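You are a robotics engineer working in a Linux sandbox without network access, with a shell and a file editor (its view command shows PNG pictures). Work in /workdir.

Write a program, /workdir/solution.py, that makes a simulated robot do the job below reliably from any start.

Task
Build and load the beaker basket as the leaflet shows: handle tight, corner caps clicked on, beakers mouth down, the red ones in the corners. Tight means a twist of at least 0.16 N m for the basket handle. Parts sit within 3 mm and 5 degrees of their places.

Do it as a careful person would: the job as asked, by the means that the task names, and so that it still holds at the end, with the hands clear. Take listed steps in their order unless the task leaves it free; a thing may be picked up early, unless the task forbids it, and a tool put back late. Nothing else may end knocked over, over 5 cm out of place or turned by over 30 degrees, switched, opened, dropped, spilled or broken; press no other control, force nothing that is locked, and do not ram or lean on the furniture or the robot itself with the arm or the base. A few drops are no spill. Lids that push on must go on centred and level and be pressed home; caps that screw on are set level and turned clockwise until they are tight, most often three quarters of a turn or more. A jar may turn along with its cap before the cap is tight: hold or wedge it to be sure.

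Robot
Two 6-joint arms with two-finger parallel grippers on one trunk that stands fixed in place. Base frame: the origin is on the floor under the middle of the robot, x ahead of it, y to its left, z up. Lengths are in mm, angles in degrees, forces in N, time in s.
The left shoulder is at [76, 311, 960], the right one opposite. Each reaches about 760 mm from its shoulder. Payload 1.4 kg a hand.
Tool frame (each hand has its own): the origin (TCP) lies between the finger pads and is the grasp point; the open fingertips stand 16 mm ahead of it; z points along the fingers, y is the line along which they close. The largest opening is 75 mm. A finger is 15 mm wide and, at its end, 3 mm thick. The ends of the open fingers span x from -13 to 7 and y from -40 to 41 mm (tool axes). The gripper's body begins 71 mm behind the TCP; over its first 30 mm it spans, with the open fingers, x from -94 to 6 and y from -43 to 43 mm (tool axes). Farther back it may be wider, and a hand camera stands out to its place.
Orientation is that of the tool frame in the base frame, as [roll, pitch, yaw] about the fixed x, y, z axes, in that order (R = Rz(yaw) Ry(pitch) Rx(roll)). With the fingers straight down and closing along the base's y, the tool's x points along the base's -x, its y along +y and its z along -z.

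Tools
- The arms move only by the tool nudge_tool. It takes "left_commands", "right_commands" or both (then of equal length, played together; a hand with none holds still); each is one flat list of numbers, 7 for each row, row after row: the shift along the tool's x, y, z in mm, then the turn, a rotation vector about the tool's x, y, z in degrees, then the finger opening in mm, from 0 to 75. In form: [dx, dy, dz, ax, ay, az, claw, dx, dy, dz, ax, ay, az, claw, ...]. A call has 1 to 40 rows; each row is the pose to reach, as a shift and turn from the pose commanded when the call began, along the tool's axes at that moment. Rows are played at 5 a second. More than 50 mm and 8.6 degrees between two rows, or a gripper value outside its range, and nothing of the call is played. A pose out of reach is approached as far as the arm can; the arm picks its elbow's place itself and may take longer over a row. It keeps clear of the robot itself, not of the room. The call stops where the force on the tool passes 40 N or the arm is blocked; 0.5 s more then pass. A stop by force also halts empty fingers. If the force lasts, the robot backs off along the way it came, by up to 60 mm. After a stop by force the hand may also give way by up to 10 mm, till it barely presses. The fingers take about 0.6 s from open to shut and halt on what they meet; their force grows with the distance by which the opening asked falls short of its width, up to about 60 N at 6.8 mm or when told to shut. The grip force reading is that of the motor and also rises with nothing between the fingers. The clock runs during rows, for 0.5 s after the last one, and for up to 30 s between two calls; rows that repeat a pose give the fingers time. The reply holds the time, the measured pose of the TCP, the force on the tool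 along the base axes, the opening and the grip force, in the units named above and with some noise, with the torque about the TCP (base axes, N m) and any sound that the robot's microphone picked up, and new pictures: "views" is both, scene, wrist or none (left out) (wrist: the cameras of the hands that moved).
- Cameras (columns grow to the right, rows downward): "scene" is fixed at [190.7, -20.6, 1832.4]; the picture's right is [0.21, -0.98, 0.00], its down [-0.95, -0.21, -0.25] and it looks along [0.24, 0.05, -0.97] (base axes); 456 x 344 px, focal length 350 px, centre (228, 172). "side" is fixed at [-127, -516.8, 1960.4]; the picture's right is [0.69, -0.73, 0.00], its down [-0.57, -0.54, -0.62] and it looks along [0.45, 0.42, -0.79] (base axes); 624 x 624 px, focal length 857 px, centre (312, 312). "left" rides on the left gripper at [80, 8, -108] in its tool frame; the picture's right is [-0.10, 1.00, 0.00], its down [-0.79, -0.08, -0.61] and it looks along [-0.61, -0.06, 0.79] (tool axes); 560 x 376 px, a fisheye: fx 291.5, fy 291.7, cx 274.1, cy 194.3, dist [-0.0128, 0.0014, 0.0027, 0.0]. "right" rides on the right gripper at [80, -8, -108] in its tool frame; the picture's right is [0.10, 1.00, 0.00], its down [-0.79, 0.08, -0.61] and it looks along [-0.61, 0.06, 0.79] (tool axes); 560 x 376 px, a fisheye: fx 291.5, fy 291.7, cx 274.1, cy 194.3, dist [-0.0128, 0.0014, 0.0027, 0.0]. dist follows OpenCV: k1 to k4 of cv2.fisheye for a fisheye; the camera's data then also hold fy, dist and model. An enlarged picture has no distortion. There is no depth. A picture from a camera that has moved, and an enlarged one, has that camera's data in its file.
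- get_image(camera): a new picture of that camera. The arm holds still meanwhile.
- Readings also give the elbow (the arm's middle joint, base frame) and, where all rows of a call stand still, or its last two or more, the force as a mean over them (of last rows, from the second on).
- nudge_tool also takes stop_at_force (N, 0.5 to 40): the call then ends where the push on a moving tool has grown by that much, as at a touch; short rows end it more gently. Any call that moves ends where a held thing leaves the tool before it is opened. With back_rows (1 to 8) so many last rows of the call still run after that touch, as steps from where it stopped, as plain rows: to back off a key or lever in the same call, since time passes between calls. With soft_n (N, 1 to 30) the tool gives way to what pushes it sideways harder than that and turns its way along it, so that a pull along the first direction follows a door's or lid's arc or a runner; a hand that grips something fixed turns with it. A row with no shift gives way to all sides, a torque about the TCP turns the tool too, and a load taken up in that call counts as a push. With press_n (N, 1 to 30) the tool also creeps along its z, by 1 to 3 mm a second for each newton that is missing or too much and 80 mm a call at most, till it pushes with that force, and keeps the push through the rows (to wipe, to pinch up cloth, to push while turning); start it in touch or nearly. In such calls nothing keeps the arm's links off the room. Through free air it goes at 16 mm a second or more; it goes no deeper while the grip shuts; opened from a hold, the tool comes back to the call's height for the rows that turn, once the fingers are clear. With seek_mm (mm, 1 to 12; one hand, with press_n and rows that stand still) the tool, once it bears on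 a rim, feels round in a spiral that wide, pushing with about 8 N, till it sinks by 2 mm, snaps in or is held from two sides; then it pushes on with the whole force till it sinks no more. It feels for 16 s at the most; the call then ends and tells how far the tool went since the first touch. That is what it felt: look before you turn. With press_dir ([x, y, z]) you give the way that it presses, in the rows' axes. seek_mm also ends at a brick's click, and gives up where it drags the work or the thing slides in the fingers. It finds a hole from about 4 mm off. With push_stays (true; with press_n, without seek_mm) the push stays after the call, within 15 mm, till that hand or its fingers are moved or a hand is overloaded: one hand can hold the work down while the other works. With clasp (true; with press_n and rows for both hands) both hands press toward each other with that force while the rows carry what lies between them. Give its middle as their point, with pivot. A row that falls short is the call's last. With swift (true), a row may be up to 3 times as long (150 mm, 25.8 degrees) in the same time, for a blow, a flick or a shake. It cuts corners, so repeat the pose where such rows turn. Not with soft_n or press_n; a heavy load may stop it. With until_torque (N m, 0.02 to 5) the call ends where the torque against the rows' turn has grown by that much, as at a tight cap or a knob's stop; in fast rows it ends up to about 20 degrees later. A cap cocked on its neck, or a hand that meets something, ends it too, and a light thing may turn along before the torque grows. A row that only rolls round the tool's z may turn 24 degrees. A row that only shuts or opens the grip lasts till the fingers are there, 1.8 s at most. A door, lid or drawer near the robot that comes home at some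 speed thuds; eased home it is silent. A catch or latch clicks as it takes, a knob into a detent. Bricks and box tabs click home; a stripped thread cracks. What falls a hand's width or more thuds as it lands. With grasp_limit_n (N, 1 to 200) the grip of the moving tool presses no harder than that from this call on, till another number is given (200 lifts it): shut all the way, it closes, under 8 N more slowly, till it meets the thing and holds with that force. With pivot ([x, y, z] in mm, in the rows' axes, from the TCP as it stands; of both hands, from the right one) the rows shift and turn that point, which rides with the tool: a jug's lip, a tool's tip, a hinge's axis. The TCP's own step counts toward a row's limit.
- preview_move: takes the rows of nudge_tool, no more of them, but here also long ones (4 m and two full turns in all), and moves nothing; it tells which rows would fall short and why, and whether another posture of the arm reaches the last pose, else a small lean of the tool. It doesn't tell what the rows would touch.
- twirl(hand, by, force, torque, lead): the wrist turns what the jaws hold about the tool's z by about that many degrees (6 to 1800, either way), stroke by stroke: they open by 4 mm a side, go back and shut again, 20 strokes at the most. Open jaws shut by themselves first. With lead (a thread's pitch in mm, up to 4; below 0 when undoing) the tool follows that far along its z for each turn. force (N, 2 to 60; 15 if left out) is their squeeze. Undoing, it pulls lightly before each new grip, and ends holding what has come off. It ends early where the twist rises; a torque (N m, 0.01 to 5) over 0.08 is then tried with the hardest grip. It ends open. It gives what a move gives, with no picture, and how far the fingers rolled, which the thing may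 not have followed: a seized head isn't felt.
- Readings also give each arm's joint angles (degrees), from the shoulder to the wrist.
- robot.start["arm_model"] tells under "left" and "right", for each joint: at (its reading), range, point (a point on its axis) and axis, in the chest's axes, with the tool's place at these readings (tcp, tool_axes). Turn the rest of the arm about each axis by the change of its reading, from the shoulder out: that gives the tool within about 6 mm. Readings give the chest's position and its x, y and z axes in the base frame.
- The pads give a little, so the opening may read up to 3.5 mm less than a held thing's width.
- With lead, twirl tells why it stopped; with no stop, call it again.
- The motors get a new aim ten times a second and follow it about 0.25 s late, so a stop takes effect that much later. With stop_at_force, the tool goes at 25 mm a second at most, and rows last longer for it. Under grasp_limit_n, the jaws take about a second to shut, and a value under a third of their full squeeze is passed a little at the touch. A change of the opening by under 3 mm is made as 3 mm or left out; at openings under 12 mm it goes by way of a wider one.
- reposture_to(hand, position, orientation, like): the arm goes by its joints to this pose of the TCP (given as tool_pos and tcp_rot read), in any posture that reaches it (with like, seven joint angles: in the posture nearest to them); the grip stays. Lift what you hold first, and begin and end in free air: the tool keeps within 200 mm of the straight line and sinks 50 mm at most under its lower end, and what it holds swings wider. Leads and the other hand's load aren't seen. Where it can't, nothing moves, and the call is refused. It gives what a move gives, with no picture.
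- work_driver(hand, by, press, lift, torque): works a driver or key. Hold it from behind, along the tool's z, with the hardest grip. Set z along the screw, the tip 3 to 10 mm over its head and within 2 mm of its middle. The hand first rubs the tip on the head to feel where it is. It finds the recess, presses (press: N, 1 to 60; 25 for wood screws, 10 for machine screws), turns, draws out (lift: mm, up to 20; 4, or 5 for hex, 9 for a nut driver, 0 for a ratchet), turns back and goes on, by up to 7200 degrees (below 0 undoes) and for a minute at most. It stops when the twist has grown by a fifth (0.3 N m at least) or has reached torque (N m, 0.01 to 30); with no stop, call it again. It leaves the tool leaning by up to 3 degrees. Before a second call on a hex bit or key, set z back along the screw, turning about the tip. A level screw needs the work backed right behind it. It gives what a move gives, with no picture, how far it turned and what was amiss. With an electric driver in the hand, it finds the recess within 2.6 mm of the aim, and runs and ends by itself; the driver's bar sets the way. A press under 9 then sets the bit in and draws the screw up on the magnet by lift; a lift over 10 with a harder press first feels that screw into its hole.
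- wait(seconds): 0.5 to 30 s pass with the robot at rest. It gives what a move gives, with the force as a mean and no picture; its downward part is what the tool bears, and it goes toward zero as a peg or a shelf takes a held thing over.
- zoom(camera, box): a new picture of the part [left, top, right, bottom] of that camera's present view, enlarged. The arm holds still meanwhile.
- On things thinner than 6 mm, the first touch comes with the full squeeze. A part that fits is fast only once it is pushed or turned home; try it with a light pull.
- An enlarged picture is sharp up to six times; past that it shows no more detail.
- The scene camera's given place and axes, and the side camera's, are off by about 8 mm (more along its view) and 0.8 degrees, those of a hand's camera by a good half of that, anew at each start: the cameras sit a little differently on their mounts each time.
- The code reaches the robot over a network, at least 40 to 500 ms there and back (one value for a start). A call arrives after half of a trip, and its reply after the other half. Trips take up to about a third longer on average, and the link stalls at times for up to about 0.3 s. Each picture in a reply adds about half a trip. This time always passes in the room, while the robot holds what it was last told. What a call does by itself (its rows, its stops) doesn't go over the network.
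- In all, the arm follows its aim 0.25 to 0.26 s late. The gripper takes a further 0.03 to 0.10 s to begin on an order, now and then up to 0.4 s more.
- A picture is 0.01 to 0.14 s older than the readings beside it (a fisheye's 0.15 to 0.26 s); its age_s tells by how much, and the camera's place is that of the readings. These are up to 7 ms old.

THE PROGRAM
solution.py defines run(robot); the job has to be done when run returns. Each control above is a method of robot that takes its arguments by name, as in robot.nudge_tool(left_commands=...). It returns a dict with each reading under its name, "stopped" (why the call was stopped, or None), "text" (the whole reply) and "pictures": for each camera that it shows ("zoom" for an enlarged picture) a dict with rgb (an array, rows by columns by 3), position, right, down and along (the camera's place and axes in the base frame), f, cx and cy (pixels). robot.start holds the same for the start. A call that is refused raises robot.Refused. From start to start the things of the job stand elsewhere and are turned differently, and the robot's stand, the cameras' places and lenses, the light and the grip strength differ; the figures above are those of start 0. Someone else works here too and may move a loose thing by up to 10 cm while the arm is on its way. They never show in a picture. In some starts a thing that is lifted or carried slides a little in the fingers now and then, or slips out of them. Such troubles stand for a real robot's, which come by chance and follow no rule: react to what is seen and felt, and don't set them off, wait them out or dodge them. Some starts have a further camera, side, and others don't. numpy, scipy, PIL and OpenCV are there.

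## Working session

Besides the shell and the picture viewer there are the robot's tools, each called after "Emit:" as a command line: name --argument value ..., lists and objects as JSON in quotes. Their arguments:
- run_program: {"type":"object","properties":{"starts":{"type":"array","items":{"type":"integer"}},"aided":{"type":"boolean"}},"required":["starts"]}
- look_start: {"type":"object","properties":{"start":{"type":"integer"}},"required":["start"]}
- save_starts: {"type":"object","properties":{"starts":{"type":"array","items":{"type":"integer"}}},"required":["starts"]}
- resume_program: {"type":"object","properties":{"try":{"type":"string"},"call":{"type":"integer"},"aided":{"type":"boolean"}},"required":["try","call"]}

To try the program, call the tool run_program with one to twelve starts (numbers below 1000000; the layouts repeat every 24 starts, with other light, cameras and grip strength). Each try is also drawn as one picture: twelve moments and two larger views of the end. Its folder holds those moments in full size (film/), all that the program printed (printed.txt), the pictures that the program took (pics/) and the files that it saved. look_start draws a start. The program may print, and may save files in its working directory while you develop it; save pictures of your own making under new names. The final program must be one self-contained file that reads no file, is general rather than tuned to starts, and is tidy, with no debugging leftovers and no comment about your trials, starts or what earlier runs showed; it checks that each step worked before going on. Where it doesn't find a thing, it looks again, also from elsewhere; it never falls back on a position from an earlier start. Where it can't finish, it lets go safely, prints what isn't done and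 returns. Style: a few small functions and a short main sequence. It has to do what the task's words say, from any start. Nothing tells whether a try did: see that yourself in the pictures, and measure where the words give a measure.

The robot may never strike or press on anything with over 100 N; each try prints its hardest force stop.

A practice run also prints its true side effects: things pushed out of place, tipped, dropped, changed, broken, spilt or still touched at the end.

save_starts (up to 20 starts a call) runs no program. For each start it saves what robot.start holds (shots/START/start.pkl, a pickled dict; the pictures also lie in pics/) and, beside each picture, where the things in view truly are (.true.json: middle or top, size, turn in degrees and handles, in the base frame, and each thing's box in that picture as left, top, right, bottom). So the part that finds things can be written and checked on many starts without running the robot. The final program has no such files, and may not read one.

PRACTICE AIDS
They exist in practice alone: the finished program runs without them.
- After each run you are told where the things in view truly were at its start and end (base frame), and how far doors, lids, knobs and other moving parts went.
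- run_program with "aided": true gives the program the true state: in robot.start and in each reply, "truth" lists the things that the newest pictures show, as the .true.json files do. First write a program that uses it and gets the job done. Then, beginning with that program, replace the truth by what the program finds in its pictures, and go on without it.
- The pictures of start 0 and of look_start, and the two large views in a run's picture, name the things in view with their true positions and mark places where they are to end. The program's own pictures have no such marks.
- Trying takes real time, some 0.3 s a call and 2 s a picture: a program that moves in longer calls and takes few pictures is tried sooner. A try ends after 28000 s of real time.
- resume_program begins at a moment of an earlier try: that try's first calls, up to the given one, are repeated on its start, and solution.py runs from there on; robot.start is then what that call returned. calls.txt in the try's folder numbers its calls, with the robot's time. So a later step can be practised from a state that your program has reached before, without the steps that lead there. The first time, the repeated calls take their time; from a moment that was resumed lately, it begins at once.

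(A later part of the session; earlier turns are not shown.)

```bash
cd /workdir; cat src/a_head.py src/b_geometry.py src/c_shapes.py src/d_views.py
```

```text
"""Builds and loads the beaker basket: dividers, handle, corner caps, beakers.

All places are in the basket's frame (origin on the table under its middle). Each arm measures
its own errors on pictures of the basket; the parts are found as outlines in the pictures.
"""
from collections import Counter
from contextlib import suppress

import cv2
import numpy as np
from scipy.spatial import cKDTree
from scipy.spatial.transform import Rotation

cv2.setNumThreads(1)


class Trouble(Exception):
    """A step did not work out."""


# ---------------------------------------------------------------- geometry

X, Y, Z = np.eye(3)
DOWN = np.diag([-1., 1, -1])


def turn(axis, angle):
    """Rotation matrices about a coordinate axis (0, 1, 2), for any shape of angles in degrees."""
    a = np.radians(np.asarray(angle, float))
    R = np.zeros(a.shape + (3, 3))
    i, j = (axis + 1) % 3, (axis + 2) % 3
    R[..., axis, axis] = 1
    R[..., i, i] = R[..., j, j] = np.cos(a)
    R[..., j, i] = np.sin(a)
    R[..., i, j] = -np.sin(a)
    return R


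def rot(v):
    return cv2.Rodrigues(np.radians(np.asarray(v, float)))[0]


def rotvec(R):
    return np.degrees(Rotation.from_matrix(R).as_rotvec())


def pose(R=np.eye(3), p=(0, 0, 0)):
    R, p = np.asarray(R, float), np.asarray(p, float)
    T = np.zeros(np.broadcast_shapes(R.shape[:-2], p.shape[:-1]) + (4, 4))
    T[..., :3, :3], T[..., :3, 3], T[..., 3, 3] = R, p, 1
    return T


def inv(T):
    return np.linalg.inv(T)


def apply(T, P):
    return np.asarray(P, float) @ np.swapaxes(T[..., :3, :3], -1, -2) + (T[..., None, :3, 3] if T.ndim > 2 else T[:3, 3])


def shifted(T, d):
    return pose(p=d) @ T


def nudged(T, x, centre):
    """T turned by x[3:] about centre and shifted by x[:3]."""
    R = rot(x[3:6])
    return pose(R, centre - R @ centre + x[:3]) @ T


def offset(A, B, centre):
    """The nudge about centre that takes pose B to pose A."""
    D = A @ inv(B)
    return np.r_[apply(D, centre) - centre, rotvec(D[:3, :3])]


def unit(v):
    return v / (np.linalg.norm(v, axis=-1, keepdims=True) + 1e-9)


def norm(v):
    return np.linalg.norm(v, axis=-1)


def aim(yaw, tilt, lean=0):
    """Fingers down, then turned by yaw, tilted away from the camera's side and leant sideways."""
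    return turn(2, yaw) @ DOWN @ turn(1, -np.asarray(tilt, float)) @ turn(0, lean)


# ---------------------------------------------------------------- the arm's links

SHOULDER, UPPER, FORE, WRIST, HAND = 20., 264., np.array([245., 0, 60]), 74., np.array([44., 0, 166.3])
JOINTS = [0, 1, 3, 4, 5, 6]


def links(q, sign):
    """Tool pose, joint points and joint axes from the shoulder's foot; sign is 1 for the right arm."""
    q = np.asarray(q, float)
    R0 = turn(2, sign * q[..., 0])
    R3 = R0 @ turn(1, q[..., 1:4].sum(-1) - 180)
    R4 = R3 @ turn(0, sign * (90 - q[..., 4]))
    R = R4 @ turn(2, -sign * q[..., 5]) @ DOWN
    p1 = R0 @ (SHOULDER * X)
    p2 = p1 + R0 @ turn(1, q[..., 1]) @ (UPPER * Z)
    p3 = p2 + R0 @ turn(1, q[..., 1] + q[..., 2] - 90) @ FORE
    p4 = p3 - R3 @ (WRIST * Z)
    axes = [sign * R0[..., 2]] + [R0[..., 1]] * 3 + [-sign * R3[..., 0], -sign * R4[..., 2]]
    return pose(R, p4 + R @ HAND), np.stack([0 * p1, p1, p2, p3, p4, p4], -2), np.stack(axes, -2)


def solve_links(T, sign):
    """Joint angles for tool poses, elbow up; an elbow angle of 0 marks a pose out of reach."""
    w = T[..., :3, 3] - T[..., :3, :3] @ HAND
    yaw = np.degrees(np.arctan2(w[..., 1], w[..., 0]))
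    M = turn(2, -yaw) @ T[..., :3, :3] @ DOWN
    pitch = np.arctan2(M[..., 0, 2], M[..., 2, 2])
    r = np.hypot(w[..., 0], w[..., 1]) - SHOULDER + WRIST * np.sin(pitch)
    h = w[..., 2] + WRIST * np.cos(pitch)
    fore = norm(FORE)
    c = (r * r + h * h - UPPER ** 2 - fore ** 2) / (2 * UPPER * fore)
    bend = np.arccos(np.clip(c, -1, 1))
    q1 = np.degrees(np.arctan2(r, h) - np.arctan2(fore * np.sin(bend), UPPER + fore * np.cos(bend)))
    q2 = np.degrees(bend + np.arctan2(FORE[2], FORE[0]))
    return np.stack([sign * yaw, q1, np.where(c < 1, q2, 0), np.degrees(pitch) + 180 - q1 - q2,
                     90 + sign * np.degrees(np.arcsin(np.clip(M[..., 1, 2], -1, 1))),
                     -sign * np.degrees(np.arctan2(M[..., 1, 0], M[..., 1, 1]))], -1)


# ---------------------------------------------------------------- shapes

def box(z0, z1, half_x, half_y, x=0, y=0):
    return x, y, z0, z1, half_x, half_y, 0, 0


def cone(z0, z1, r0, r1, x=0, y=0):
    return x, y, z0, z1, 0, 0, r0, r1


FLOOR, RIM, WALL, PITCH, SLOT, CELL, POST, PEG, BOSS, STUD = 6, 50, 91, 12.714, 31, 62, 100, 60, 10, 24
CORNERS = [(1, -1), (1, 1), (-1, -1), (-1, 1)]
SIDES = [(1, 0), (0, -1), (0, 1), (-1, 0)]
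DIVIDER, BEAKER = [box(0, 52, 90, 2)], [cone(0, 72, 24.5, 18)]
SHAPES = {
    'yellow': DIVIDER, 'teal': DIVIDER, 'red': BEAKER, 'blue': BEAKER,
    'green': [cone(0, 16, 10, 10), cone(16, 19, 10, 7.5)],
    'black': [cone(0, 15, 12.8, 12.8), cone(15, 22, 12.8, 7.6), cone(22, 78.5, 7.6, 7.6), cone(78.5, 87, 7.6, 15.5),
              cone(87, 101.5, 15.5, 15.5), cone(101.5, 105, 15.5, 13.2)],
    'basket': [box(0, RIM, 2, WALL + 4, x=s * (WALL + 2)) for s in (-1, 1)]
    + [box(0, RIM, WALL + 4, 2, y=s * (WALL + 2)) for s in (-1, 1)]
    + [cone(0, top, r, r, a * POST, b * POST) for a, b in CORNERS for top, r in ((RIM, 9.3), (PEG, 4.9))]
    + [cone(0, BOSS, 14, 14), cone(0, STUD, 4, 4), box(0, FLOOR, WALL, WALL)],
}


def ring(count):
    angle = np.arange(count) * 2 * np.pi / count
    return np.c_[np.cos(angle), np.sin(angle), np.zeros(count)]


def vertices(piece):
    x, y, z0, z1, half_x, half_y, r0, r1 = piece
    if r0:
        return np.vstack([ring(40) * r0 + (x, y, z0), ring(40) * r1 + (x, y, z1)])
    return np.array([(x + a * half_x, y + b * half_y, z) for a, b in CORNERS for z in (z0, z1)], float)


class Thing:
    """A union of boxes and cones at a pose."""

    def __init__(self, kind, T=np.eye(4), pieces=None):
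        self.kind, self.pose = kind, T
        self.pieces = np.array(SHAPES[kind] if pieces is None else pieces, float)
        self.hulls = [vertices(piece) for piece in self.pieces]
        self.height = self.pieces[:, 3].max()
        self.radius = norm(np.vstack(self.hulls) - Z * self.height / 2).max()
        self.round = bool(self.pieces[0, 6])

    @property
    def centre(self):
        return apply(self.pose, Z * self.height / 2)

    def points(self):
        return apply(self.pose, np.vstack(self.hulls))

    def skin(self):
        """Points spread over the surface, in the thing's own frame."""
        if self.round:
            ends = [(hull[:40:5], hull[40::5]) for hull in self.hulls]
            return np.vstack([a + (b - a) * t for a, b in ends for t in np.linspace(.1, .9, int(np.ptp([a, b], 0)[0, 2] / 18) + 2)])
        return np.array([(x, 0, z) for x in np.linspace(-88, 88, 13) for z in (2, 18, 34, 50)])

    def distance(self, P):
        """Signed distance of points from the surface."""
        Q = apply(inv(self.pose), P)[..., None, :]
        x, y, z0, z1, half_x, half_y, r0, r1 = self.pieces.T
        a, b = np.abs(Q[..., 0] - x) - half_x, np.abs(Q[..., 1] - y) - half_y
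        side = np.hypot(np.maximum(a, 0), np.maximum(b, 0)) + np.minimum(np.maximum(a, b), 0)
        side -= r0 + (r1 - r0) * np.clip((Q[..., 2] - z0) / (z1 - z0), 0, 1)
        end = np.maximum(z0 - Q[..., 2], Q[..., 2] - z1)
        return (np.hypot(np.maximum(side, 0), np.maximum(end, 0)) + np.minimum(np.maximum(side, end), 0)).min(-1)

    def may_hide(self, other, eye):
        ray = other.centre - eye
        along = np.clip((self.centre - eye) @ ray / (ray @ ray), 0, 1)
        return norm(eye + along * ray - self.centre) < self.radius + other.radius

    def hides(self, P, eye):
        """Which points the pieces' boxes hide from the eye."""
        x, y, z0, z1, half_x, half_y, r0, r1 = self.pieces.T
        r = .4 * (r0 + r1) - .3
        low, high = np.c_[x - half_x - r, y - half_y - r, z0], np.c_[x + half_x + r, y + half_y + r, z1 - .3]
        back = inv(self.pose)
        Q = apply(back, P)[:, None]
        ray = apply(back, eye) - Q + 1e-7
        a, b = (low - Q) / ray, (high - Q) / ray
        return (np.minimum(np.maximum(a, b).min(2), 1) > np.maximum(np.minimum(a, b).max(2), 0)).any(1)


LEAFLET = Thing('leaflet', pose(turn(1, 25), (185, -10, 0)), [box(0, 260, 10, 200, 10)])
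RACK = Thing('rack', pose(p=(65, -206, 0)), [box(0, 24, 70, 66)])


# ---------------------------------------------------------------- pictures and edges

HUES = {'red': (.9, -.02), 'yellow': (.16, -1), 'green': (-.62, -.38), 'teal': (-.52, .04), 'blue': (-.48, .54)}
NEUTRAL = (.05, -.08)


def blur(image, sigma):
    return cv2.GaussianBlur(image, (0, 0), sigma)


def sample(image, uv):
    flat = np.ascontiguousarray(uv, 'f4').reshape(-1, 2)
    rows = np.resize(flat, (len(flat) // 1024 + 1, 1024, 2))
    values = cv2.remap(image, rows, None, cv2.INTER_LINEAR, borderMode=cv2.BORDER_REPLICATE)
    return values.ravel()[:len(flat)].reshape(uv.shape[:-1])


class View:
    """An enlarged picture with its camera's pose; screens are parts of the robot that are in the way."""

    def __init__(self, picture):
        u, _, vt = np.linalg.svd(np.array([picture['right'], picture['down'], picture['along']]).T)
        self.told = self.pose = pose(u @ vt, picture['position'])
        self.f, self.middle = picture['f'], np.array([picture['cx'], picture['cy']]) - .5
        self.rgb, self.size = picture['rgb'], np.array(picture['rgb'].shape[1::-1])
        self.grey = np.log(blur(self.rgb.astype('f4'), .8) + 12).mean(2)
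        self.screens, self.masks = [], {}

    @property
    def eye(self):
        return self.pose[:3, 3]

    @property
    def near(self):
        return self.eye[2] < 280

    @property
    def detail(self):
        """About how many pixels a millimetre on the table takes."""
        return self.f / max(1.2 * self.eye[2], 140)

    def scale(self, P):
        return self.f / np.maximum((P - self.eye) @ self.pose[:3, 2], 1)

    def px(self, P):
        return (P - self.eye) @ self.pose[:3, :2] * self.scale(P)[..., None] + self.middle

    def frames(self, P):
        uv = self.px(P)
        return ((uv > 3) & (uv < self.size - 4)).all(-1) & (self.scale(P) < self.f / 30)

    def shows(self, P, things=()):
        seen = self.frames(P)
        for thing in [*self.screens, *things]:
            seen[seen] = ~thing.hides(P[seen], self.eye)
        return seen

    def cover(self, things, margin=0):
        """The pixels that these things take up."""
        image = np.zeros(self.grey.shape, 'u1')
        for thing in things:
            for hull in thing.hulls:
                uv = np.clip(self.px(apply(thing.pose, hull)), -9999, 9999)
                cv2.fillConvexPoly(image, cv2.convexHull(uv.round().astype('i4')), 1)
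        return cv2.dilate(image, np.ones((2 * margin + 1,) * 2)) > 0

    def mask(self, kind):
        """How much each pixel looks like a part of this colour, from 0 to 1."""
        if kind not in self.masks and kind == 'black':
            span = int(80 * self.detail)
            self.masks[kind] = np.clip(.1 + cv2.blur(self.grey, (span, span)) - self.grey, 0, 1)
        elif kind not in self.masks:
            log = np.log(blur(self.rgb.astype('f4'), .8) + 12)
            tint = log[..., ::2] - log[..., 1:2]
            some = tint[::5, ::5]
            u, v = (tint - np.median(np.vstack([some[norm(some - NEUTRAL) < .35], NEUTRAL]), 0)).transpose(2, 0, 1)
            a, b = np.array(HUES[kind]) / np.dot(HUES[kind], HUES[kind])
            along, across = a * u + b * v, np.abs(a * v - b * u)
            self.masks[kind] = np.clip(1.35 * along - 3 * np.maximum(across - .15, 0) - .15, 0, 1).astype('f4')
        return self.masks[kind]


def find_edges(view, image, P, normal, signed, reach, contrast):
    """Looks along picture normals for the nearest rise: (points, ways across, distances in mm, weights)."""
    scale = view.scale(P)
    step, t = np.maximum(reach * scale / 8, 1)[:, None], np.arange(-10., 11)
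    uv = view.px(P)[:, None] + (step * t)[..., None] * normal[:, None]
    beside = normal[:, None, ::-1] * (1, -1)
    profile = sample(image, np.array([uv - beside, uv, uv + beside])).mean(0)
    rise = (profile[:, 2:] - profile[:, :-2]) / 2
    rise = np.where(np.reshape(signed, (-1, 1)), rise, np.abs(rise))
    a, b, c, t = rise[:, :-2], rise[:, 1:-1], rise[:, 2:], t[2:-2]
    near = (step * t / np.maximum(reach * scale, 2)[:, None]) ** 2
    weight = np.clip(b / contrast, 0, 1) * ((b >= a) & (b > c) & (near < 1.1))
    at = np.arange(len(P)), (weight * np.exp(-near)).argmax(1)
    found = t[at[1]] + np.clip(.5 * (a - c)[at] / np.minimum((a - 2 * b + c)[at], -1e-9), -.5, .5)
    way = normal @ view.pose[:3, :2].T
    ray = P - view.eye
    way -= np.outer((way * ray).sum(1) * scale / view.f, view.pose[:3, 2])
    return np.c_[P, way, found * step[:, 0] / scale, weight[at], np.maximum(.25, .6 / scale)]


def fit(T, centre, edges_at, reaches, spread):
    """Moves pose T onto the edges that edges_at(T, reach) finds, held back by the spread of its first guess.

    Gives the pose, its information matrix, and how well each edge point agrees.
    """
    first, prior = T, np.diag(1 / np.square(np.asarray(spread, float))) if np.ndim(spread) == 1 else spread
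    for reach in reaches:
        found = edges_at(T, reach)
        P, way, miss, weight, noise = found[:, :3], found[:, 3:6], *found[:, 6:9].T
        J = np.c_[way, np.radians(np.cross(P - centre, way))]
        moved, x = offset(T, first, centre), np.zeros(6)
        for share in (.6, .35, .2, .15):
            W = weight / (1 + ((miss - J @ x) / np.maximum(share * reach, 1.5 * noise)) ** 2) ** 2 / (4 * noise) ** 2
            known = J.T @ (J * W[:, None])
            x = np.linalg.solve(known + prior, J.T @ (W * miss) - prior @ moved)
        T = nudged(T, x, centre)
    return T, known, np.minimum(2 * weight, 1) * np.exp(-((miss - J @ x) / (2.5 * noise)) ** 2)


# ---------------------------------------------------------------- the basket in a picture

def basket_edges():
    """Rows of point, way along the edge, way to its brighter side, and whether that side is sure."""
    def rows(P, along, bright, sure):
        return np.c_[P, np.broadcast_to(along, P.shape), np.broadcast_to(bright, P.shape), np.full(len(P), sure)]

    def line(x, z, bright, sure):
        return rows(np.linspace((x, -82, z), (x, 82, z), 30), Y, bright, sure)

    def circle(centre, r, count):
        return rows(centre + r * ring(count), np.cross(Z, ring(count)), -ring(count), 0)

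    holes = np.array([(i, j, 0) for i in np.arange(-6.5, 7) for j in np.arange(-6.5, 7) if np.hypot(i, j) > 1.7])
    quarter = np.vstack([rows(holes * PITCH + (3.4, 0, FLOOR), Y, X, 1), line(WALL, RIM, X, 0), line(WALL + 4, RIM, -X, 0),
                         line(WALL, FLOOR, -X, 1), line(WALL + 4, 2, X, 1), circle((POST, POST, RIM), 9.3, 20),
                         circle((POST, POST, PEG), 3.7, 10), circle((0, 0, BOSS), 14, 5)])
    return np.vstack([np.c_[(quarter[:, :9].reshape(-1, 3) @ turn(2, a).T).reshape(-1, 9), quarter[:, 9]]
                      for a in (0, 90, 180, 270)])


BASKET_EDGES = basket_edges()


def basket_finder(view, basket, things):
    """A function that looks for the basket's edges in the view, for the basket at a pose near its known one."""
    P, along, bright = [apply(basket.pose, BASKET_EDGES[:, :3] + way) for way in (0, BASKET_EDGES[:, 3:6], BASKET_EDGES[:, 6:9])]
    signed = (BASKET_EDGES[:, 9] > 0) | (((P - view.eye) * (bright - P)).sum(1) > 0)
    normal = unit(view.px(along) - view.px(P))[:, ::-1] * (1, -1)
    normal *= np.sign(((view.px(bright) - view.px(P)) * normal).sum(1))[:, None]
    seen = view.shows(P, [basket, *things])

    def edges_at(T, reach):
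        return find_edges(view, view.grey, apply(T, BASKET_EDGES[seen, :3]), normal[seen], signed[seen], reach, .08)
    return edges_at


def match_basket(view, reaches, spread, basket=Thing('basket'), things=()):
    """Corrects the view's pose by the basket's edges; gives the information gained and the edges' agreement."""
    T, known, agree = fit(basket.pose, np.zeros(3), basket_finder(view, basket, things), reaches, spread)
    view.pose = basket.pose @ inv(T) @ view.pose
    return known, agree if len(agree) >= 30 else np.zeros(1)


def locate_basket(views, T, things):
    """The basket's pose on the table from a guess within a few millimetres, and how well its edges agree."""
    finders = [basket_finder(view, Thing('basket', T), things) for view in views]
    T, _, agree = fit(T, T[:3, 3], lambda *at: np.vstack([finder(*at) for finder in finders]), (3, 2, 1.5), [9, 9, .01, .01, .01, 6])
    return T, agree.sum() / (len(agree) + 20)


def basket_guesses(views, T, reach):
    """The likeliest poses of a basket that has been pushed from pose T by up to reach."""
    edges = np.vstack([BASKET_EDGES[(np.abs(BASKET_EDGES[:, :2]).max(1) < WALL - 1)][::11],
                       BASKET_EDGES[(np.abs(BASKET_EDGES[:, :2]).max(1) > WALL - 1)][::5]])
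    grid = np.mgrid[-reach:reach + 1:3, -reach:reach + 1:3, 0:1].reshape(3, -1).T
    poses, scores = T @ pose(turn(2, np.arange(-24, 25, 2))[:, None], grid), []
    for some in poses:
        sides = [apply(some, edges[:, :3] + way * edges[:, 6:9]) for way in (1.7, -1.7)]
        rise = np.array([sample(view.grey, view.px(sides[0])) - sample(view.grey, view.px(sides[1])) for view in views])
        scores.append(np.where(edges[:, 9] > 0, rise, np.abs(rise)).clip(-.25, .25).sum((0, 2)))
    return poses.reshape(-1, 4, 4)[np.argsort(-np.ravel(scores))[:25]]


def hole_lattice(view, half):
    """The floor's holes: their places on the floor plane as the view has it, and their rows and columns."""
    grid = np.stack([*np.mgrid[-half:half, -half:half], np.full((2 * half, 2 * half), FLOOR)], -1)
    flat = sample(view.grey, view.px(grid))
    dark = blur(flat, 5) - blur(flat, 2.2)
    spots = grid[(dark == cv2.dilate(dark, np.ones((7, 7)))) & (dark > .03)].astype(float)
    spots = spots[view.shows(spots)][:, :2]
    if len(spots) < 30:
        return spots[:0], spots[:0]
    arms = spots[cKDTree(spots).query(spots, 5)[1][:, 1:]] - spots[:, None]
    order = np.argsort((np.degrees(np.arctan2(arms[..., 1], arms[..., 0])) + 45) % 360, 1)
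    a, b, c, d = np.take_along_axis(arms, order[..., None], 1).transpose(1, 0, 2)
    even = (norm(a + c) < 2.5) & (norm(b + d) < 2.5) & (np.abs(np.log(norm(np.array([a, b])) / PITCH)) < .35).all(0)
    seeds = np.flatnonzero(even & (np.abs((unit(a) * unit(b)).sum(1)) < .35))
    crowd = (norm(spots[seeds, None] - spots[seeds]) < 40).sum(1)
    best = spots[:0], spots[:0]
    for i in seeds[np.argsort(-crowd)[:24:3]]:
        H = inv(np.r_[np.c_[(a - c)[i] / 2, (b - d)[i] / 2, spots[i]], [Z]])
        for radius in (1, 2, 3, 4, 6, 9, 13):
            cells = cv2.perspectiveTransform(spots[None], H)[0]
            on = (np.abs(cells - cells.round()).max(1) < .2) & (np.abs(cells.round()).max(1) <= radius)
            H = cv2.findHomography(spots[on], cells[on].round())[0] if on.sum() > 6 else None
            if H is None:
                break
        on[on] = (norm(cells[on, None] - cells[on]) < 1.6).sum(1) > 3
        if H is not None and on.sum() > len(best[0]):
            best = spots[on], cells[on].round()
    return best


def find_basket(view, tilt, half=160):
    """Sets the pose of a view of the empty basket from a rough guess; gives what match_basket gives, or None."""
    spots, cells = hole_lattice(view, half)
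    if len(spots) < 25:
        return None
    rays = unit(np.c_[spots, np.full(len(spots), FLOOR)] - view.eye)
    across = np.vstack([unit(np.cross(rays, Y)), unit(np.cross(rays, np.cross(rays, Y)))])
    holes = np.tile(np.c_[cells * PITCH, np.full(len(cells), FLOOR - 1)], (2, 1))

    def holes_at(T, reach):
        P = apply(T, holes)
        return np.c_[P, across, ((view.eye - P) * across).sum(1), np.ones(len(P)), np.full(len(P), .25)]

    guess = pose(p=np.r_[(spots - cells * PITCH).mean(0), 0])
    spread = [50, 50, 50, tilt, tilt, 20]
    lattice = inv(fit(guess, np.r_[spots.mean(0), 0], holes_at, (60, 20, 8, 5), spread)[0]) @ view.pose
    counts = [{k: (np.abs(column - k) < 7).mean() for k in np.arange(-6.5, 7)} for column in cells.T]
    rows, columns = [[k for k in count if count[k] > max(count.values()) - .15] for count in counts]
    trials = []
    for i in rows:
        for j in columns:
            view.pose = shifted(lattice, (-i * PITCH, -j * PITCH, 0))
            agree = match_basket(view, (3, 2), spread)[1]
            trials.append(((agree - .35).sum(), view.pose))
    view.pose = max(trials, key=lambda trial: trial[0])[1]
    known, agree = match_basket(view, (3, 2, 1.5, 1), spread)
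    return (known, agree) if agree.mean() > .5 and len(agree) > 200 else None
```

```bash
cd /workdir; cat src/e_parts.py src/f_arm.py
```

```text
# ---------------------------------------------------------------- the parts in pictures

def outline(thing, view):
    """Points of the thing's outline in a view, with the picture normals that point inward."""
    found, rims = [], []
    for hull in thing.hulls:
        P = apply(thing.pose, hull)
        if view.scale(P).max() > view.f / 20:
            return np.zeros((0, 3)), np.zeros((0, 2))
        P = P[cv2.convexHull(view.px(P).astype('f4'), returnPoints=False)[:, 0]]
        uv, after = view.px(P), np.roll(P, -1, 0)
        inward = unit(np.roll(uv, -1, 0) - uv)[:, ::-1] * (-1, 1)
        length = np.r_[0, np.cumsum(norm(np.cross(after - P, unit(P - view.eye))))]
        at = np.interp(np.arange(.5, length[-1], 1.5 if thing.height < 30 else 3), length, np.arange(len(length)))
        edge = at.astype(int)
        found.append((P[edge] + (after - P)[edge] * (at - edge)[:, None], inward[edge]))
        rims.append((inward, (uv * inward).sum(1)))
    P, inward = map(np.vstack, zip(*found))
    beyond = view.px(P) - inward
    free = np.all([(beyond @ normal.T - level).min(1) < 0 for normal, level in rims], 0)
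    return P[free], inward[free]


def refit(thing, views, others, reaches, spread):
    """Moves the thing onto its outline in the views; gives the share of the outline that agrees, and its length."""
    def edges_at(T, reach):
        thing.pose, found = T, [np.zeros((0, 9))]
        for view in views:
            P, inward = outline(thing, view)
            seen = view.shows(P, [other for other in others if other.may_hide(thing, view.eye)])
            glossy = (P[:, 2] > thing.points()[:, 2].max() - 1.5) & (thing.round and T[2, 2] > .9 and view.near and thing.kind != 'black')
            for image, some, signed in ((view.mask(thing.kind), seen & ~glossy, True), (view.grey, seen & glossy, False)):
                if some.any():
                    found.append(find_edges(view, image, P[some], inward[some], signed, reach, .1))
                    found[-1][:, 8] = np.maximum(found[-1][:, 8], .4 if view.near else .8)
        return np.vstack(found)

    thing.pose, _, agree = fit(thing.pose, thing.centre, edges_at, reaches, spread)
    return agree.sum() / (len(agree) + 5), len(agree)


def resting_spread(thing, shift):
    """How far a thing that rests on the table may be from its guess, as an information matrix."""
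    level = turn(2, np.degrees(np.arctan2(thing.pose[1, 0], thing.pose[0, 0])))
    tilts = (1, 1) if thing.round and abs(thing.pose[2, 2]) > .9 else (4, 4) if thing.round else (10, 1)
    axes = np.kron(np.eye(2), level)
    return axes @ np.diag(1 / np.square([shift, shift, 1.2 if thing.round else 3, *tilts, shift])) @ axes.T


def resting_poses(kind, fallen):
    """The ways in which a thing may rest with its middle over the origin."""
    yaws = np.arange(0, 360, 10)
    if kind in ('yellow', 'teal'):
        yaws = np.arange(-90, 90, 3)
        ways = [turn(2, yaws) @ turn(0, roll) for roll in ((90, -90, 60, -60) if fallen else (0, 15, -15, 32, -32))]
    elif kind == 'black':
        ways = [turn(2, [0])] if fallen else [turn(2, yaws) @ turn(1, 88)]
    else:
        ways = [turn(2, yaws) @ turn(1, 90 if kind == 'green' else 95), turn(0, [180])] if fallen else [turn(2, [0])]
    thing = Thing(kind)
    for R in ways:
        T = pose(R, -R @ thing.centre)
        yield shifted(T, Z * (4 * (not thing.round) - apply(T[0], np.vstack(thing.hulls))[:, 2].min()))


def likeness(kind, views, others):
    """A function that tells how well points in space match the kind's colour in all views that have them."""
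    images = []
    for view in views:
        if kind == 'black':
            mask, hidden = blur(view.mask(kind), view.detail * 3), view.cover(view.screens, 2)
        else:
            mask = cv2.dilate(view.mask(kind), np.ones((3, 3)))
            hidden = view.cover([*view.screens, *others]) & (mask < .3) | view.cover([o for o in others if o.kind == kind], 2)
        for colour in HUES:
            hidden |= (view.mask(colour) > .4) & (colour != kind)
        images.append((view, np.where(hidden, 0, mask).astype('f4'), (~hidden).astype('f4')))

    def rate(P):
        total, count = np.zeros(P.shape[:-1]), np.full(P.shape[:-1], .5)
        for view, mask, free in images:
            uv, framed = view.px(P), view.frames(P)
            total += sample(mask, uv) * framed
            count += sample(free, uv) * framed
        return total / count
    return rate


def guesses(kind, rate, fallen):
    """Resting poses all over the table, the likeliest first."""
    model = Thing(kind)
    skin, ends = model.skin(), np.vstack(model.hulls)[::5 if model.round else 1]
    rim = ends - 4 * unit(ends - model.centre)
    shell = ends + 8 * unit((ends - model.centre) * (1, 1, .1))
    shell = shell[model.distance(shell) > 4]
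    grid = np.mgrid[-205:250:3, -325:440 if fallen else 340:3, 0:1].reshape(3, -1).T
    poses = []
    for T in resting_poses(kind, fallen):
        value = rate(grid + apply(T[0], model.centre))
        places = grid[np.argsort(-value)[:min((value > .12).sum(), 4000 if kind == 'black' else 800)]]
        few = [P[np.linspace(1, len(P) - 2, 4).astype(int)] for P in (skin, shell)]
        value = np.array([rate(places[:, None] + P) @ np.repeat([1, -.5], 4) for P in apply(T, np.vstack(few))]).T
        place, way = np.unravel_index(np.argsort(-value, None)[:700], value.shape)
        poses.append(shifted(T[way], places[place]))
    T = np.concatenate(poses)
    value = np.array([1, .6, -.8]) @ [rate(apply(T, P)).mean(1) for P in (skin, rim, shell)]
    return T[np.argsort(-value)[:(value > .2).sum()]]


def search(kind, views, others, fallen=False):
    """The likeliest thing of a kind that the views show apart from the others, or None."""
    rate, tried, best = likeness(kind, views, others), [], (.35, None)
    for T in guesses(kind, rate, fallen):
        thing = Thing(kind, T)
        if any(norm(thing.points() - before).mean() < 8 for before in tried) or any(overlap(thing, o) for o in others):
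            continue
        tried.append(thing.points())
        share, length = refit(thing, views, others, (8, 5, 3, 3), resting_spread(thing, 10))
        likely = rate(apply(thing.pose, thing.skin())).mean()
        if share > best[0] and length > 20 and likely > .2 and not any(overlap(thing, other) for other in others):
            best = share, thing
        if len(tried) >= (2 if best[0] > .75 else 5 if best[0] > .55 else 10):
            break
    return best[1]


def overlap(thing, other):
    """Whether a good part of the thing lies in the other."""
    if norm(thing.centre - other.centre) > 200:
        return False
    slack = 4 if not other.round and other.kind == thing.kind else 0
    return (other.distance(apply(thing.pose, thing.skin())) < slack).mean() > .15


# ---------------------------------------------------------------- an arm

LIMITS = np.array([(-140, 165), (-80, 110), (24, 168), (-84, 84), (8, 172), (-113, 113)], float)
STIFFNESS = np.radians([80, 80, 80, 12, 10, 10]) * 1000
SAG = np.array([0, 1.7, .7, 2.5, 2, 2]) / 1000
PAD = np.array([-1, 0, 9.])
PARK = np.array([-40, 6, 98, 74, 90, -40.])
MODEL_USUAL = np.r_[np.zeros(18), .2, .05]
MODEL_SPREAD = np.r_[[2] * 6, 3, 3, 7, [.4] * 3, 20, 20, 15, .4, .4, 1.5, .1, .05]
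FINGER = np.array([(16, 3), (10, 3.4), (4, 4), (-4, 4.8), (-13, 6), (-23, 8.5), (-34, 13), (-46, 20), (-58, 25), (-71, 25)])


def finger_back(z):
    return -7 - .85 * (16 - z)


def hand_shape(opening, T):
    slices = [box(z0, z1, (6 - finger_back(z0)) / 2, thick / 2, (6 + finger_back(z0)) / 2, side * (opening + thick) / 2)
              for (z1, _), (z0, thick) in zip(FINGER, FINGER[1:]) for side in (-1, 1)]
    return Thing('hand', T, slices + [box(-101, -71, 50, 47, -44), box(-190, -101, 32, 32, -44)])


def hand_balls(opening):
    """Balls (x, y, z, radius) that fill the fingers, the gripper and its camera."""
    balls = [(x, side * (opening + thick) / 2, z - 1.5, thick / 2) for z, thick in FINGER[:-1] for side in (-1, 1)
             for x in np.linspace(6 - thick / 2, finger_back(z) + thick / 2, 5)]
    balls += [(x, y, -86, 17) for x in (-79, -56, -32, -9) for y in (-33, -11, 11, 33)]
    balls += [(-44, 0, z, 34) for z in (-115, -145, -175)] + [(x, 0, -122, 9) for x in (5, 25, 45, 65)]
    return np.array(balls + [(86, y, -118, 19) for y in (-7, 7)], float)


def rod(a, b, half):
    z = unit(b - a)
    y = unit(np.cross(z, X + Y))
    return Thing('link', pose(np.c_[np.cross(y, z), y, z], a), [box(-half, norm(b - a) + half, half, half)])


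class Arm:
    """Moves in joint space with its friction made up for, and learns where its hand truly is."""

    def __init__(self, robot, side):
        self.robot, self.side, self.sign = robot, side, 1 if side == 'right' else -1
        self.lens = robot.start['pictures'][side]
        self.foot = np.r_[robot.start['arm_model'][side]['point'][0][:2], robot.start['chest position'][2]]
        self.base, self.model, self.fix, self.sightings = pose(p=self.foot), MODEL_USUAL.copy(), np.eye(4), []
        self.friction = np.array([[.45, 1.3, .8, .9, .8, .8], [.45, 1.5, 1, 1.2, .8, .8]])
        self.q, self.slack, self.claw, self.held, self.sounds = None, np.zeros(6), 75, None, ''
        self.read(robot.start)
        self.mount = inv(self.nominal(self.q)) @ View(self.lens).told
        self.reset(PARK)

    def nominal(self, q):
        return shifted(links(q, self.sign)[0], self.foot)

    def read(self, reply):
        """Takes the joint angles from a reply, sharpened by the places of tool and elbow."""
        q = np.array(reply[self.side + '_joint angles'])[JOINTS]
        T, points, axes = links(q, self.sign)
        upper = np.cross(axes, points[2] - points) * np.c_[[1, 1, 0, 0, 0, 0]]
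        J = np.radians(np.c_[np.cross(axes, T[:3, 3] - points), upper])
        miss = np.r_[reply[self.side + '_tool_pos'] - T[:3, 3], reply[self.side + '_elbow'] - points[2]]
        q += np.linalg.solve(J @ J.T + 9 * np.eye(6), J @ (miss - np.tile(self.foot, 2)))
        if self.q is not None:
            self.slack = np.clip(self.slack + (self.q - q) / .25, -1, 1)
        self.q, self.width, self.reply = q, reply[self.side + '_gripper_width'], reply

    def errors(self, q, slack, model):
        """How far the joints truly stand from their readings: offsets, play and sag."""
        T, points, axes = links(q, self.sign)
        middle = T[..., None, :3, 3] + (T[..., :3, :3] @ (-40, 0, -85))[..., None, :]
        lever = np.cross(middle - points, axes)[..., 2]
        return model[:6] + np.r_[model[18], [model[19]] * 5] * slack + SAG * lever

    def stand(self, model):
        return nudged(self.base, model[12:18], np.zeros(3))

    def camera(self, q, slack, model):
        T = links(q + self.errors(q, slack, model), self.sign)[0]
        return self.stand(model) @ T @ self.mount @ pose(rot(model[9:12]), model[6:9])

    def chain(self, q):
        """True tool pose, joint points and joint axes at joint readings q."""
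        T, points, axes = links(q + self.errors(q, self.slack, self.model), self.sign)
        stand = self.fix @ self.stand(self.model)
        return stand @ T, apply(stand, points), axes @ stand[:3, :3].T

    @property
    def tool(self):
        return self.chain(self.q)[0]

    def solve(self, T):
        q = solve_links(inv(self.fix @ self.stand(self.model)) @ T, self.sign)
        return q - self.errors(q - self.model[:6], self.slack, self.model)

    def jacobian(self, q, point):
        """Shift of a point of the hand (mm) and turn (degrees) for a degree of each joint."""
        _, points, axes = self.chain(q)
        return np.c_[np.radians(np.cross(axes, point - points)), axes].T

    def bodies(self):
        T, points, _ = self.chain(self.q)
        return [hand_shape(self.width, T)] + [rod(a, b, 36) for a, b in zip(points[1:4], points[2:5])]

    def learn(self, view, known):
        """Fits joint errors, camera mount and base to all sightings of the basket."""
        doubt = inv(known + 1e-6 * np.eye(6)) + np.diag(np.square([.4, .4, .4, .1, .1, .1]))
        self.sightings.append((self.q, self.slack, view.pose, np.linalg.cholesky(inv(doubt)).T))
        q, slack, seen, white = map(np.array, zip(*self.sightings))

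        def misses(model):
            D = seen @ inv(self.camera(q, slack, model))
            return (white @ np.c_[D[:, :3, 3], rotvec(D[:, :3, :3])][..., None])[..., 0]

        for _ in range(3):
            miss = misses(self.model)
            weight = np.repeat(1 / (1 + (norm(miss) / 6) ** 2 * (len(q) > 5)), 6)
            J = np.array([(miss - misses(self.model + .01 * e)).ravel() * 100 for e in np.eye(20)])
            self.model += np.linalg.solve(J * weight @ J.T + np.diag(MODEL_SPREAD ** -2.),
                                          J @ (weight * miss.ravel()) + (MODEL_USUAL - self.model) / MODEL_SPREAD ** 2)
        self.fix = view.pose @ inv(self.camera(self.q, self.slack, self.model))

    def picture(self, points):
        """An enlarged picture from the hand's camera that spans these points as far as it can."""
        C = self.fix @ self.camera(self.q, self.slack, self.model)
        Q = apply(inv(C), points)
        angle = np.minimum(np.arctan2(norm(Q[:, :2]), Q[:, 2]), .75)
        uv = (self.lens['cx'], self.lens['cy']) + self.lens['f'] * angle[:, None] * unit(Q[:, :2])
        view = zoom(self.robot, self.side, uv)
        view.pose, view.screens = C, [hand_shape(self.width, self.tool)]
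        return view

    def reset(self, q):
        """Makes q the commanded posture, whatever was commanded before."""
        T = self.nominal(q)
        angles = Rotation.from_matrix(T[:3, :3]).as_euler('xyz', degrees=True)
        try:
            self.read(self.robot.reposture_to(hand=self.side, position=T[:3, 3].tolist(), orientation=angles.tolist(),
                                              like=np.insert(q, 2, 0).tolist()))
            self.sent = np.array(q)
        except self.robot.Refused:
            self.sent = self.q

    def send(self, commands, **options):
        """Plays joint commands, five a second."""
        commands, rows = np.vstack([self.sent, commands]), []
        commands[1:] = np.clip(commands[1:], LIMITS[:, 0] - (3, 3, 7, 3, 3, 3), LIMITS[:, 1] + 3)
        T = self.nominal(commands)
        D = inv(T[:-1]) @ T[1:]
        for a, b, parts in zip(commands, commands[1:], np.maximum(norm(D[:, :3, 3]) / 44, norm(rotvec(D[:, :3, :3])) / 7.8)):
            rows += list(np.linspace(a, b, int(parts) + 2)[1:])
        for part in np.array_split(rows, (len(rows) - 1) // 40 + 1):
            D = inv(self.nominal(self.sent)) @ self.nominal(part)
            steps = np.c_[D[:, :3, 3], rotvec(D[:, :3, :3]), np.full(len(D), self.claw)]
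            reply = self.robot.nudge_tool(**{self.side + '_commands': steps.ravel().tolist()}, **options)
            self.read(reply)
            self.sent = part[-1]
            self.sounds += reply.get('heard', '')
            if reply['stopped'] or 'out of reach' in reply['text']:
                self.reset(self.q)
                raise Trouble(reply['stopped'] or 'a pose was out of reach')

    def drag(self, steps):
        """What the commands have to lead by for the joints to move by these steps."""
        return np.sign(steps) * np.where(steps > 0, *self.friction)

    def lead(self, q, force, point=PAD):
        """What the commands have to lead by for a point of the tool to push with a force."""
        return np.degrees(force @ self.jacobian(q, apply(self.chain(q)[0], point))[:3]) / STIFFNESS

    def glide(self, path, pace=1., force=None, **options):
        """Follows joint waypoints from where the arm stands, pushing with a force on the way."""
        path = np.vstack([self.q, path])
        shift = norm(np.diff(self.nominal(path)[:, :3, 3], axis=0))
        length = np.r_[0, np.cumsum(np.maximum(np.abs(np.diff(path, axis=0)).max(1) / 6, shift / 36) + 1e-6)]
        share = np.linspace(0, 1, int(1.2 * length[-1] / pace) + 4)
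        share -= .13 * np.sin(2 * np.pi * share)
        rows = np.array([np.interp(share * length[-1], length, joint) for joint in path.T]).T
        drag = self.drag(np.diff(rows, axis=0)) * (np.ptp(path, axis=0) > .08)
        commands = rows[1:] + drag + (0 if force is None else np.array([self.lead(q, force) for q in rows[1:]]))
        self.send([*commands, commands[-1], rows[-1]], **options)
        if pace == 1:
            for j in np.flatnonzero(np.abs(rows[-1] - rows[-4]) > 1):
                way = int(drag[-1, j] < 0)
                lag = np.clip((rows[-1] - self.q)[j] * np.sign(drag[-1, j]), -.6, .6)
                self.friction[way, j] = np.clip(self.friction[way, j] + .25 * lag, .1, 3)

    def line(self, goals, pace=1., **options):
        """Takes the tool straight to a pose, or through several."""
        stops = [self.tool, *np.reshape(goals, (-1, 4, 4))]
        path = self.solve(np.array([nudged(A, t * offset(B, A, A[:3, 3]), A[:3, 3])
                                    for A, B in zip(stops, stops[1:]) for t in np.linspace(.2, 1, 5)]))
        if reachable(path[-1]) < -2:
            raise Trouble('a place is out of reach')
        self.glide(path[reachable(path) > -6], pace, **options)

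    def align(self, goal, point, within, yaw=0., level=3.):
        """Brings the tool to a pose till a point that it carries is within so many mm of its place, seen from above.

        The last millimetres are left to the wrist, and the height to the shoulder: their steps are the finest.
        """
        weights, spare = np.array([1, 1, .4, .3, .3, .3 + yaw]), np.zeros(6)
        for attempt in range(9):
            here = apply(self.tool @ inv(goal), point)
            miss, leeway = offset(goal, self.tool, here), within * (1 + attempt / 10)
            if norm(miss[:2]) < leeway and abs(miss[5]) * yaw < leeway and abs(miss[2]) < level and norm(miss[3:5]) < 1.8:
                return
            if norm(miss[:2]) > 6 or abs(miss[2]) > 9 or norm(miss[3:5]) > 1.8:
                self.line(goal, .5)
                continue
            J = self.jacobian(self.q, here) * (0, abs(miss[2]) > level - .4, 0, 1, 1, 1)
            step = np.linalg.lstsq(J * weights[:, None], miss * weights)[0]
            ask, before = (step + spare * (spare * step > 0)) * (np.abs(step) > .1), self.q
            self.glide(self.q + ask, .5)
            spare = np.clip(ask - (self.q - before), -.4, .4) * (np.abs(self.q - before) < .15)

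    def push(self, force, point, sweep=np.zeros((3, 3))):
        """Pushes with a point of the tool, adds these side forces one after the other, and eases off."""
        onward = np.linalg.solve(self.jacobian(self.q, apply(self.tool, point)), np.r_[unit(force), 0, 0, 0])
        lead = self.lead(self.q, force, point) + self.drag(onward) * np.minimum(np.abs(onward) / .04, 1) * (0, 1, 0, 0, 0, 0)
        ramp = np.linspace(0, 1, int(norm(force) / 4) + 3)[1:, None]
        ease = np.linspace(1, 0, int(norm(force) / 10) + 2)[1:, None]
        self.send(self.q + np.vstack([ramp * lead, [lead + self.lead(self.q, side, point) for side in sweep], ease * lead]))

    def rise(self, height):
        """Takes the fingers straight up to a height, or as far as they get."""
        goals = shifted(self.tool, np.linspace(0, height - self.tool[2, 3], 9)[1:, None] * Z)
        goals = goals[reachable(self.solve(goals)) > -1]
        if height > self.tool[2, 3] + 5 and len(goals):
            self.line(goals[-1], .6)

    def holds(self):
        return self.held is not None and self.width > 1.5

    def grip(self, opening, limit=200):
        self.claw = opening
        self.send([self.sent] * 2, grasp_limit_n=limit)

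    def clearance(self, q, opening, things, load=None, table=True):
        """Least room between the arm in postures q and the table or the things; load is (pose in hand, thing)."""
        T, points, _ = self.chain(np.atleast_2d(q))
        balls = hand_balls(opening)
        if load:
            skin = apply(load[0], load[1].skin())
            balls = np.vstack([balls, np.c_[skin, np.zeros(len(skin))]])
        P = np.concatenate([apply(T, balls[:, :3]), points[:, 3:5], points[:, 2:4].mean(1, keepdims=True)], 1)
        radius = np.broadcast_to(np.r_[balls[:, 3], 40, 40, 40], P.shape[:2])
        room = P[..., 2] - radius if table else np.full(radius.shape, 25.)
        for thing in things:
            corners = thing.points()
            near = ((P > corners.min(0) - 65) & (P < corners.max(0) + 65)).all(-1) & (P[..., 2] - radius < corners[:, 2].max() + 25)
            room[near] = np.minimum(room[near], thing.distance(P[near]) - radius[near])
        return np.minimum(room.min(1), 25)

    def travel(self, goal, things):
        """Goes to a posture, as high over the things as it takes."""
        self.fix = np.eye(4)
        opening, trials = max(self.width, 0), []
        need = min(22, *self.clearance([self.q, goal], opening, things, self.held)) - 2
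        heights = self.chain(np.array([self.q, goal]))[0][:, 2, 3]
        for height in (0, 130, 170, 210, 250, 300):
            a, b = np.maximum(height - heights, 0)[:, None] / 7.5 * (0, -1, 0, 1, 0, 0) + (self.q, goal)
            path = np.vstack([np.linspace(self.q, a, 5), np.linspace(a, b, 30), np.linspace(b, goal, 5)])
            path = np.clip(path, *LIMITS.T)
            trials.append((self.clearance(path, opening, things, self.held).min(), path))
            if trials[-1][0] >= need:
                break
        room, path = max(trials, key=lambda trial: trial[0])
        if room < min(need, 5):
            raise Trouble('no free way')
        self.glide(path)


def reachable(q):
    """Degrees that the postures keep from the joints' limits; below 0 where they are beyond."""
    return np.minimum(q - LIMITS[:, 0], LIMITS[:, 1] - q).min(-1)


def zoom(robot, camera, uv):
    size = np.array(robot.start['pictures'][camera]['rgb'].shape[1::-1])
    low = np.clip(uv.min(0) - 6, 0, size - 50)
    high = np.clip(uv.max(0) + 6, low + 50, size)
    return View(robot.zoom(camera=camera, box=[int(v) for v in (*low, *high)])['pictures']['zoom'])
```

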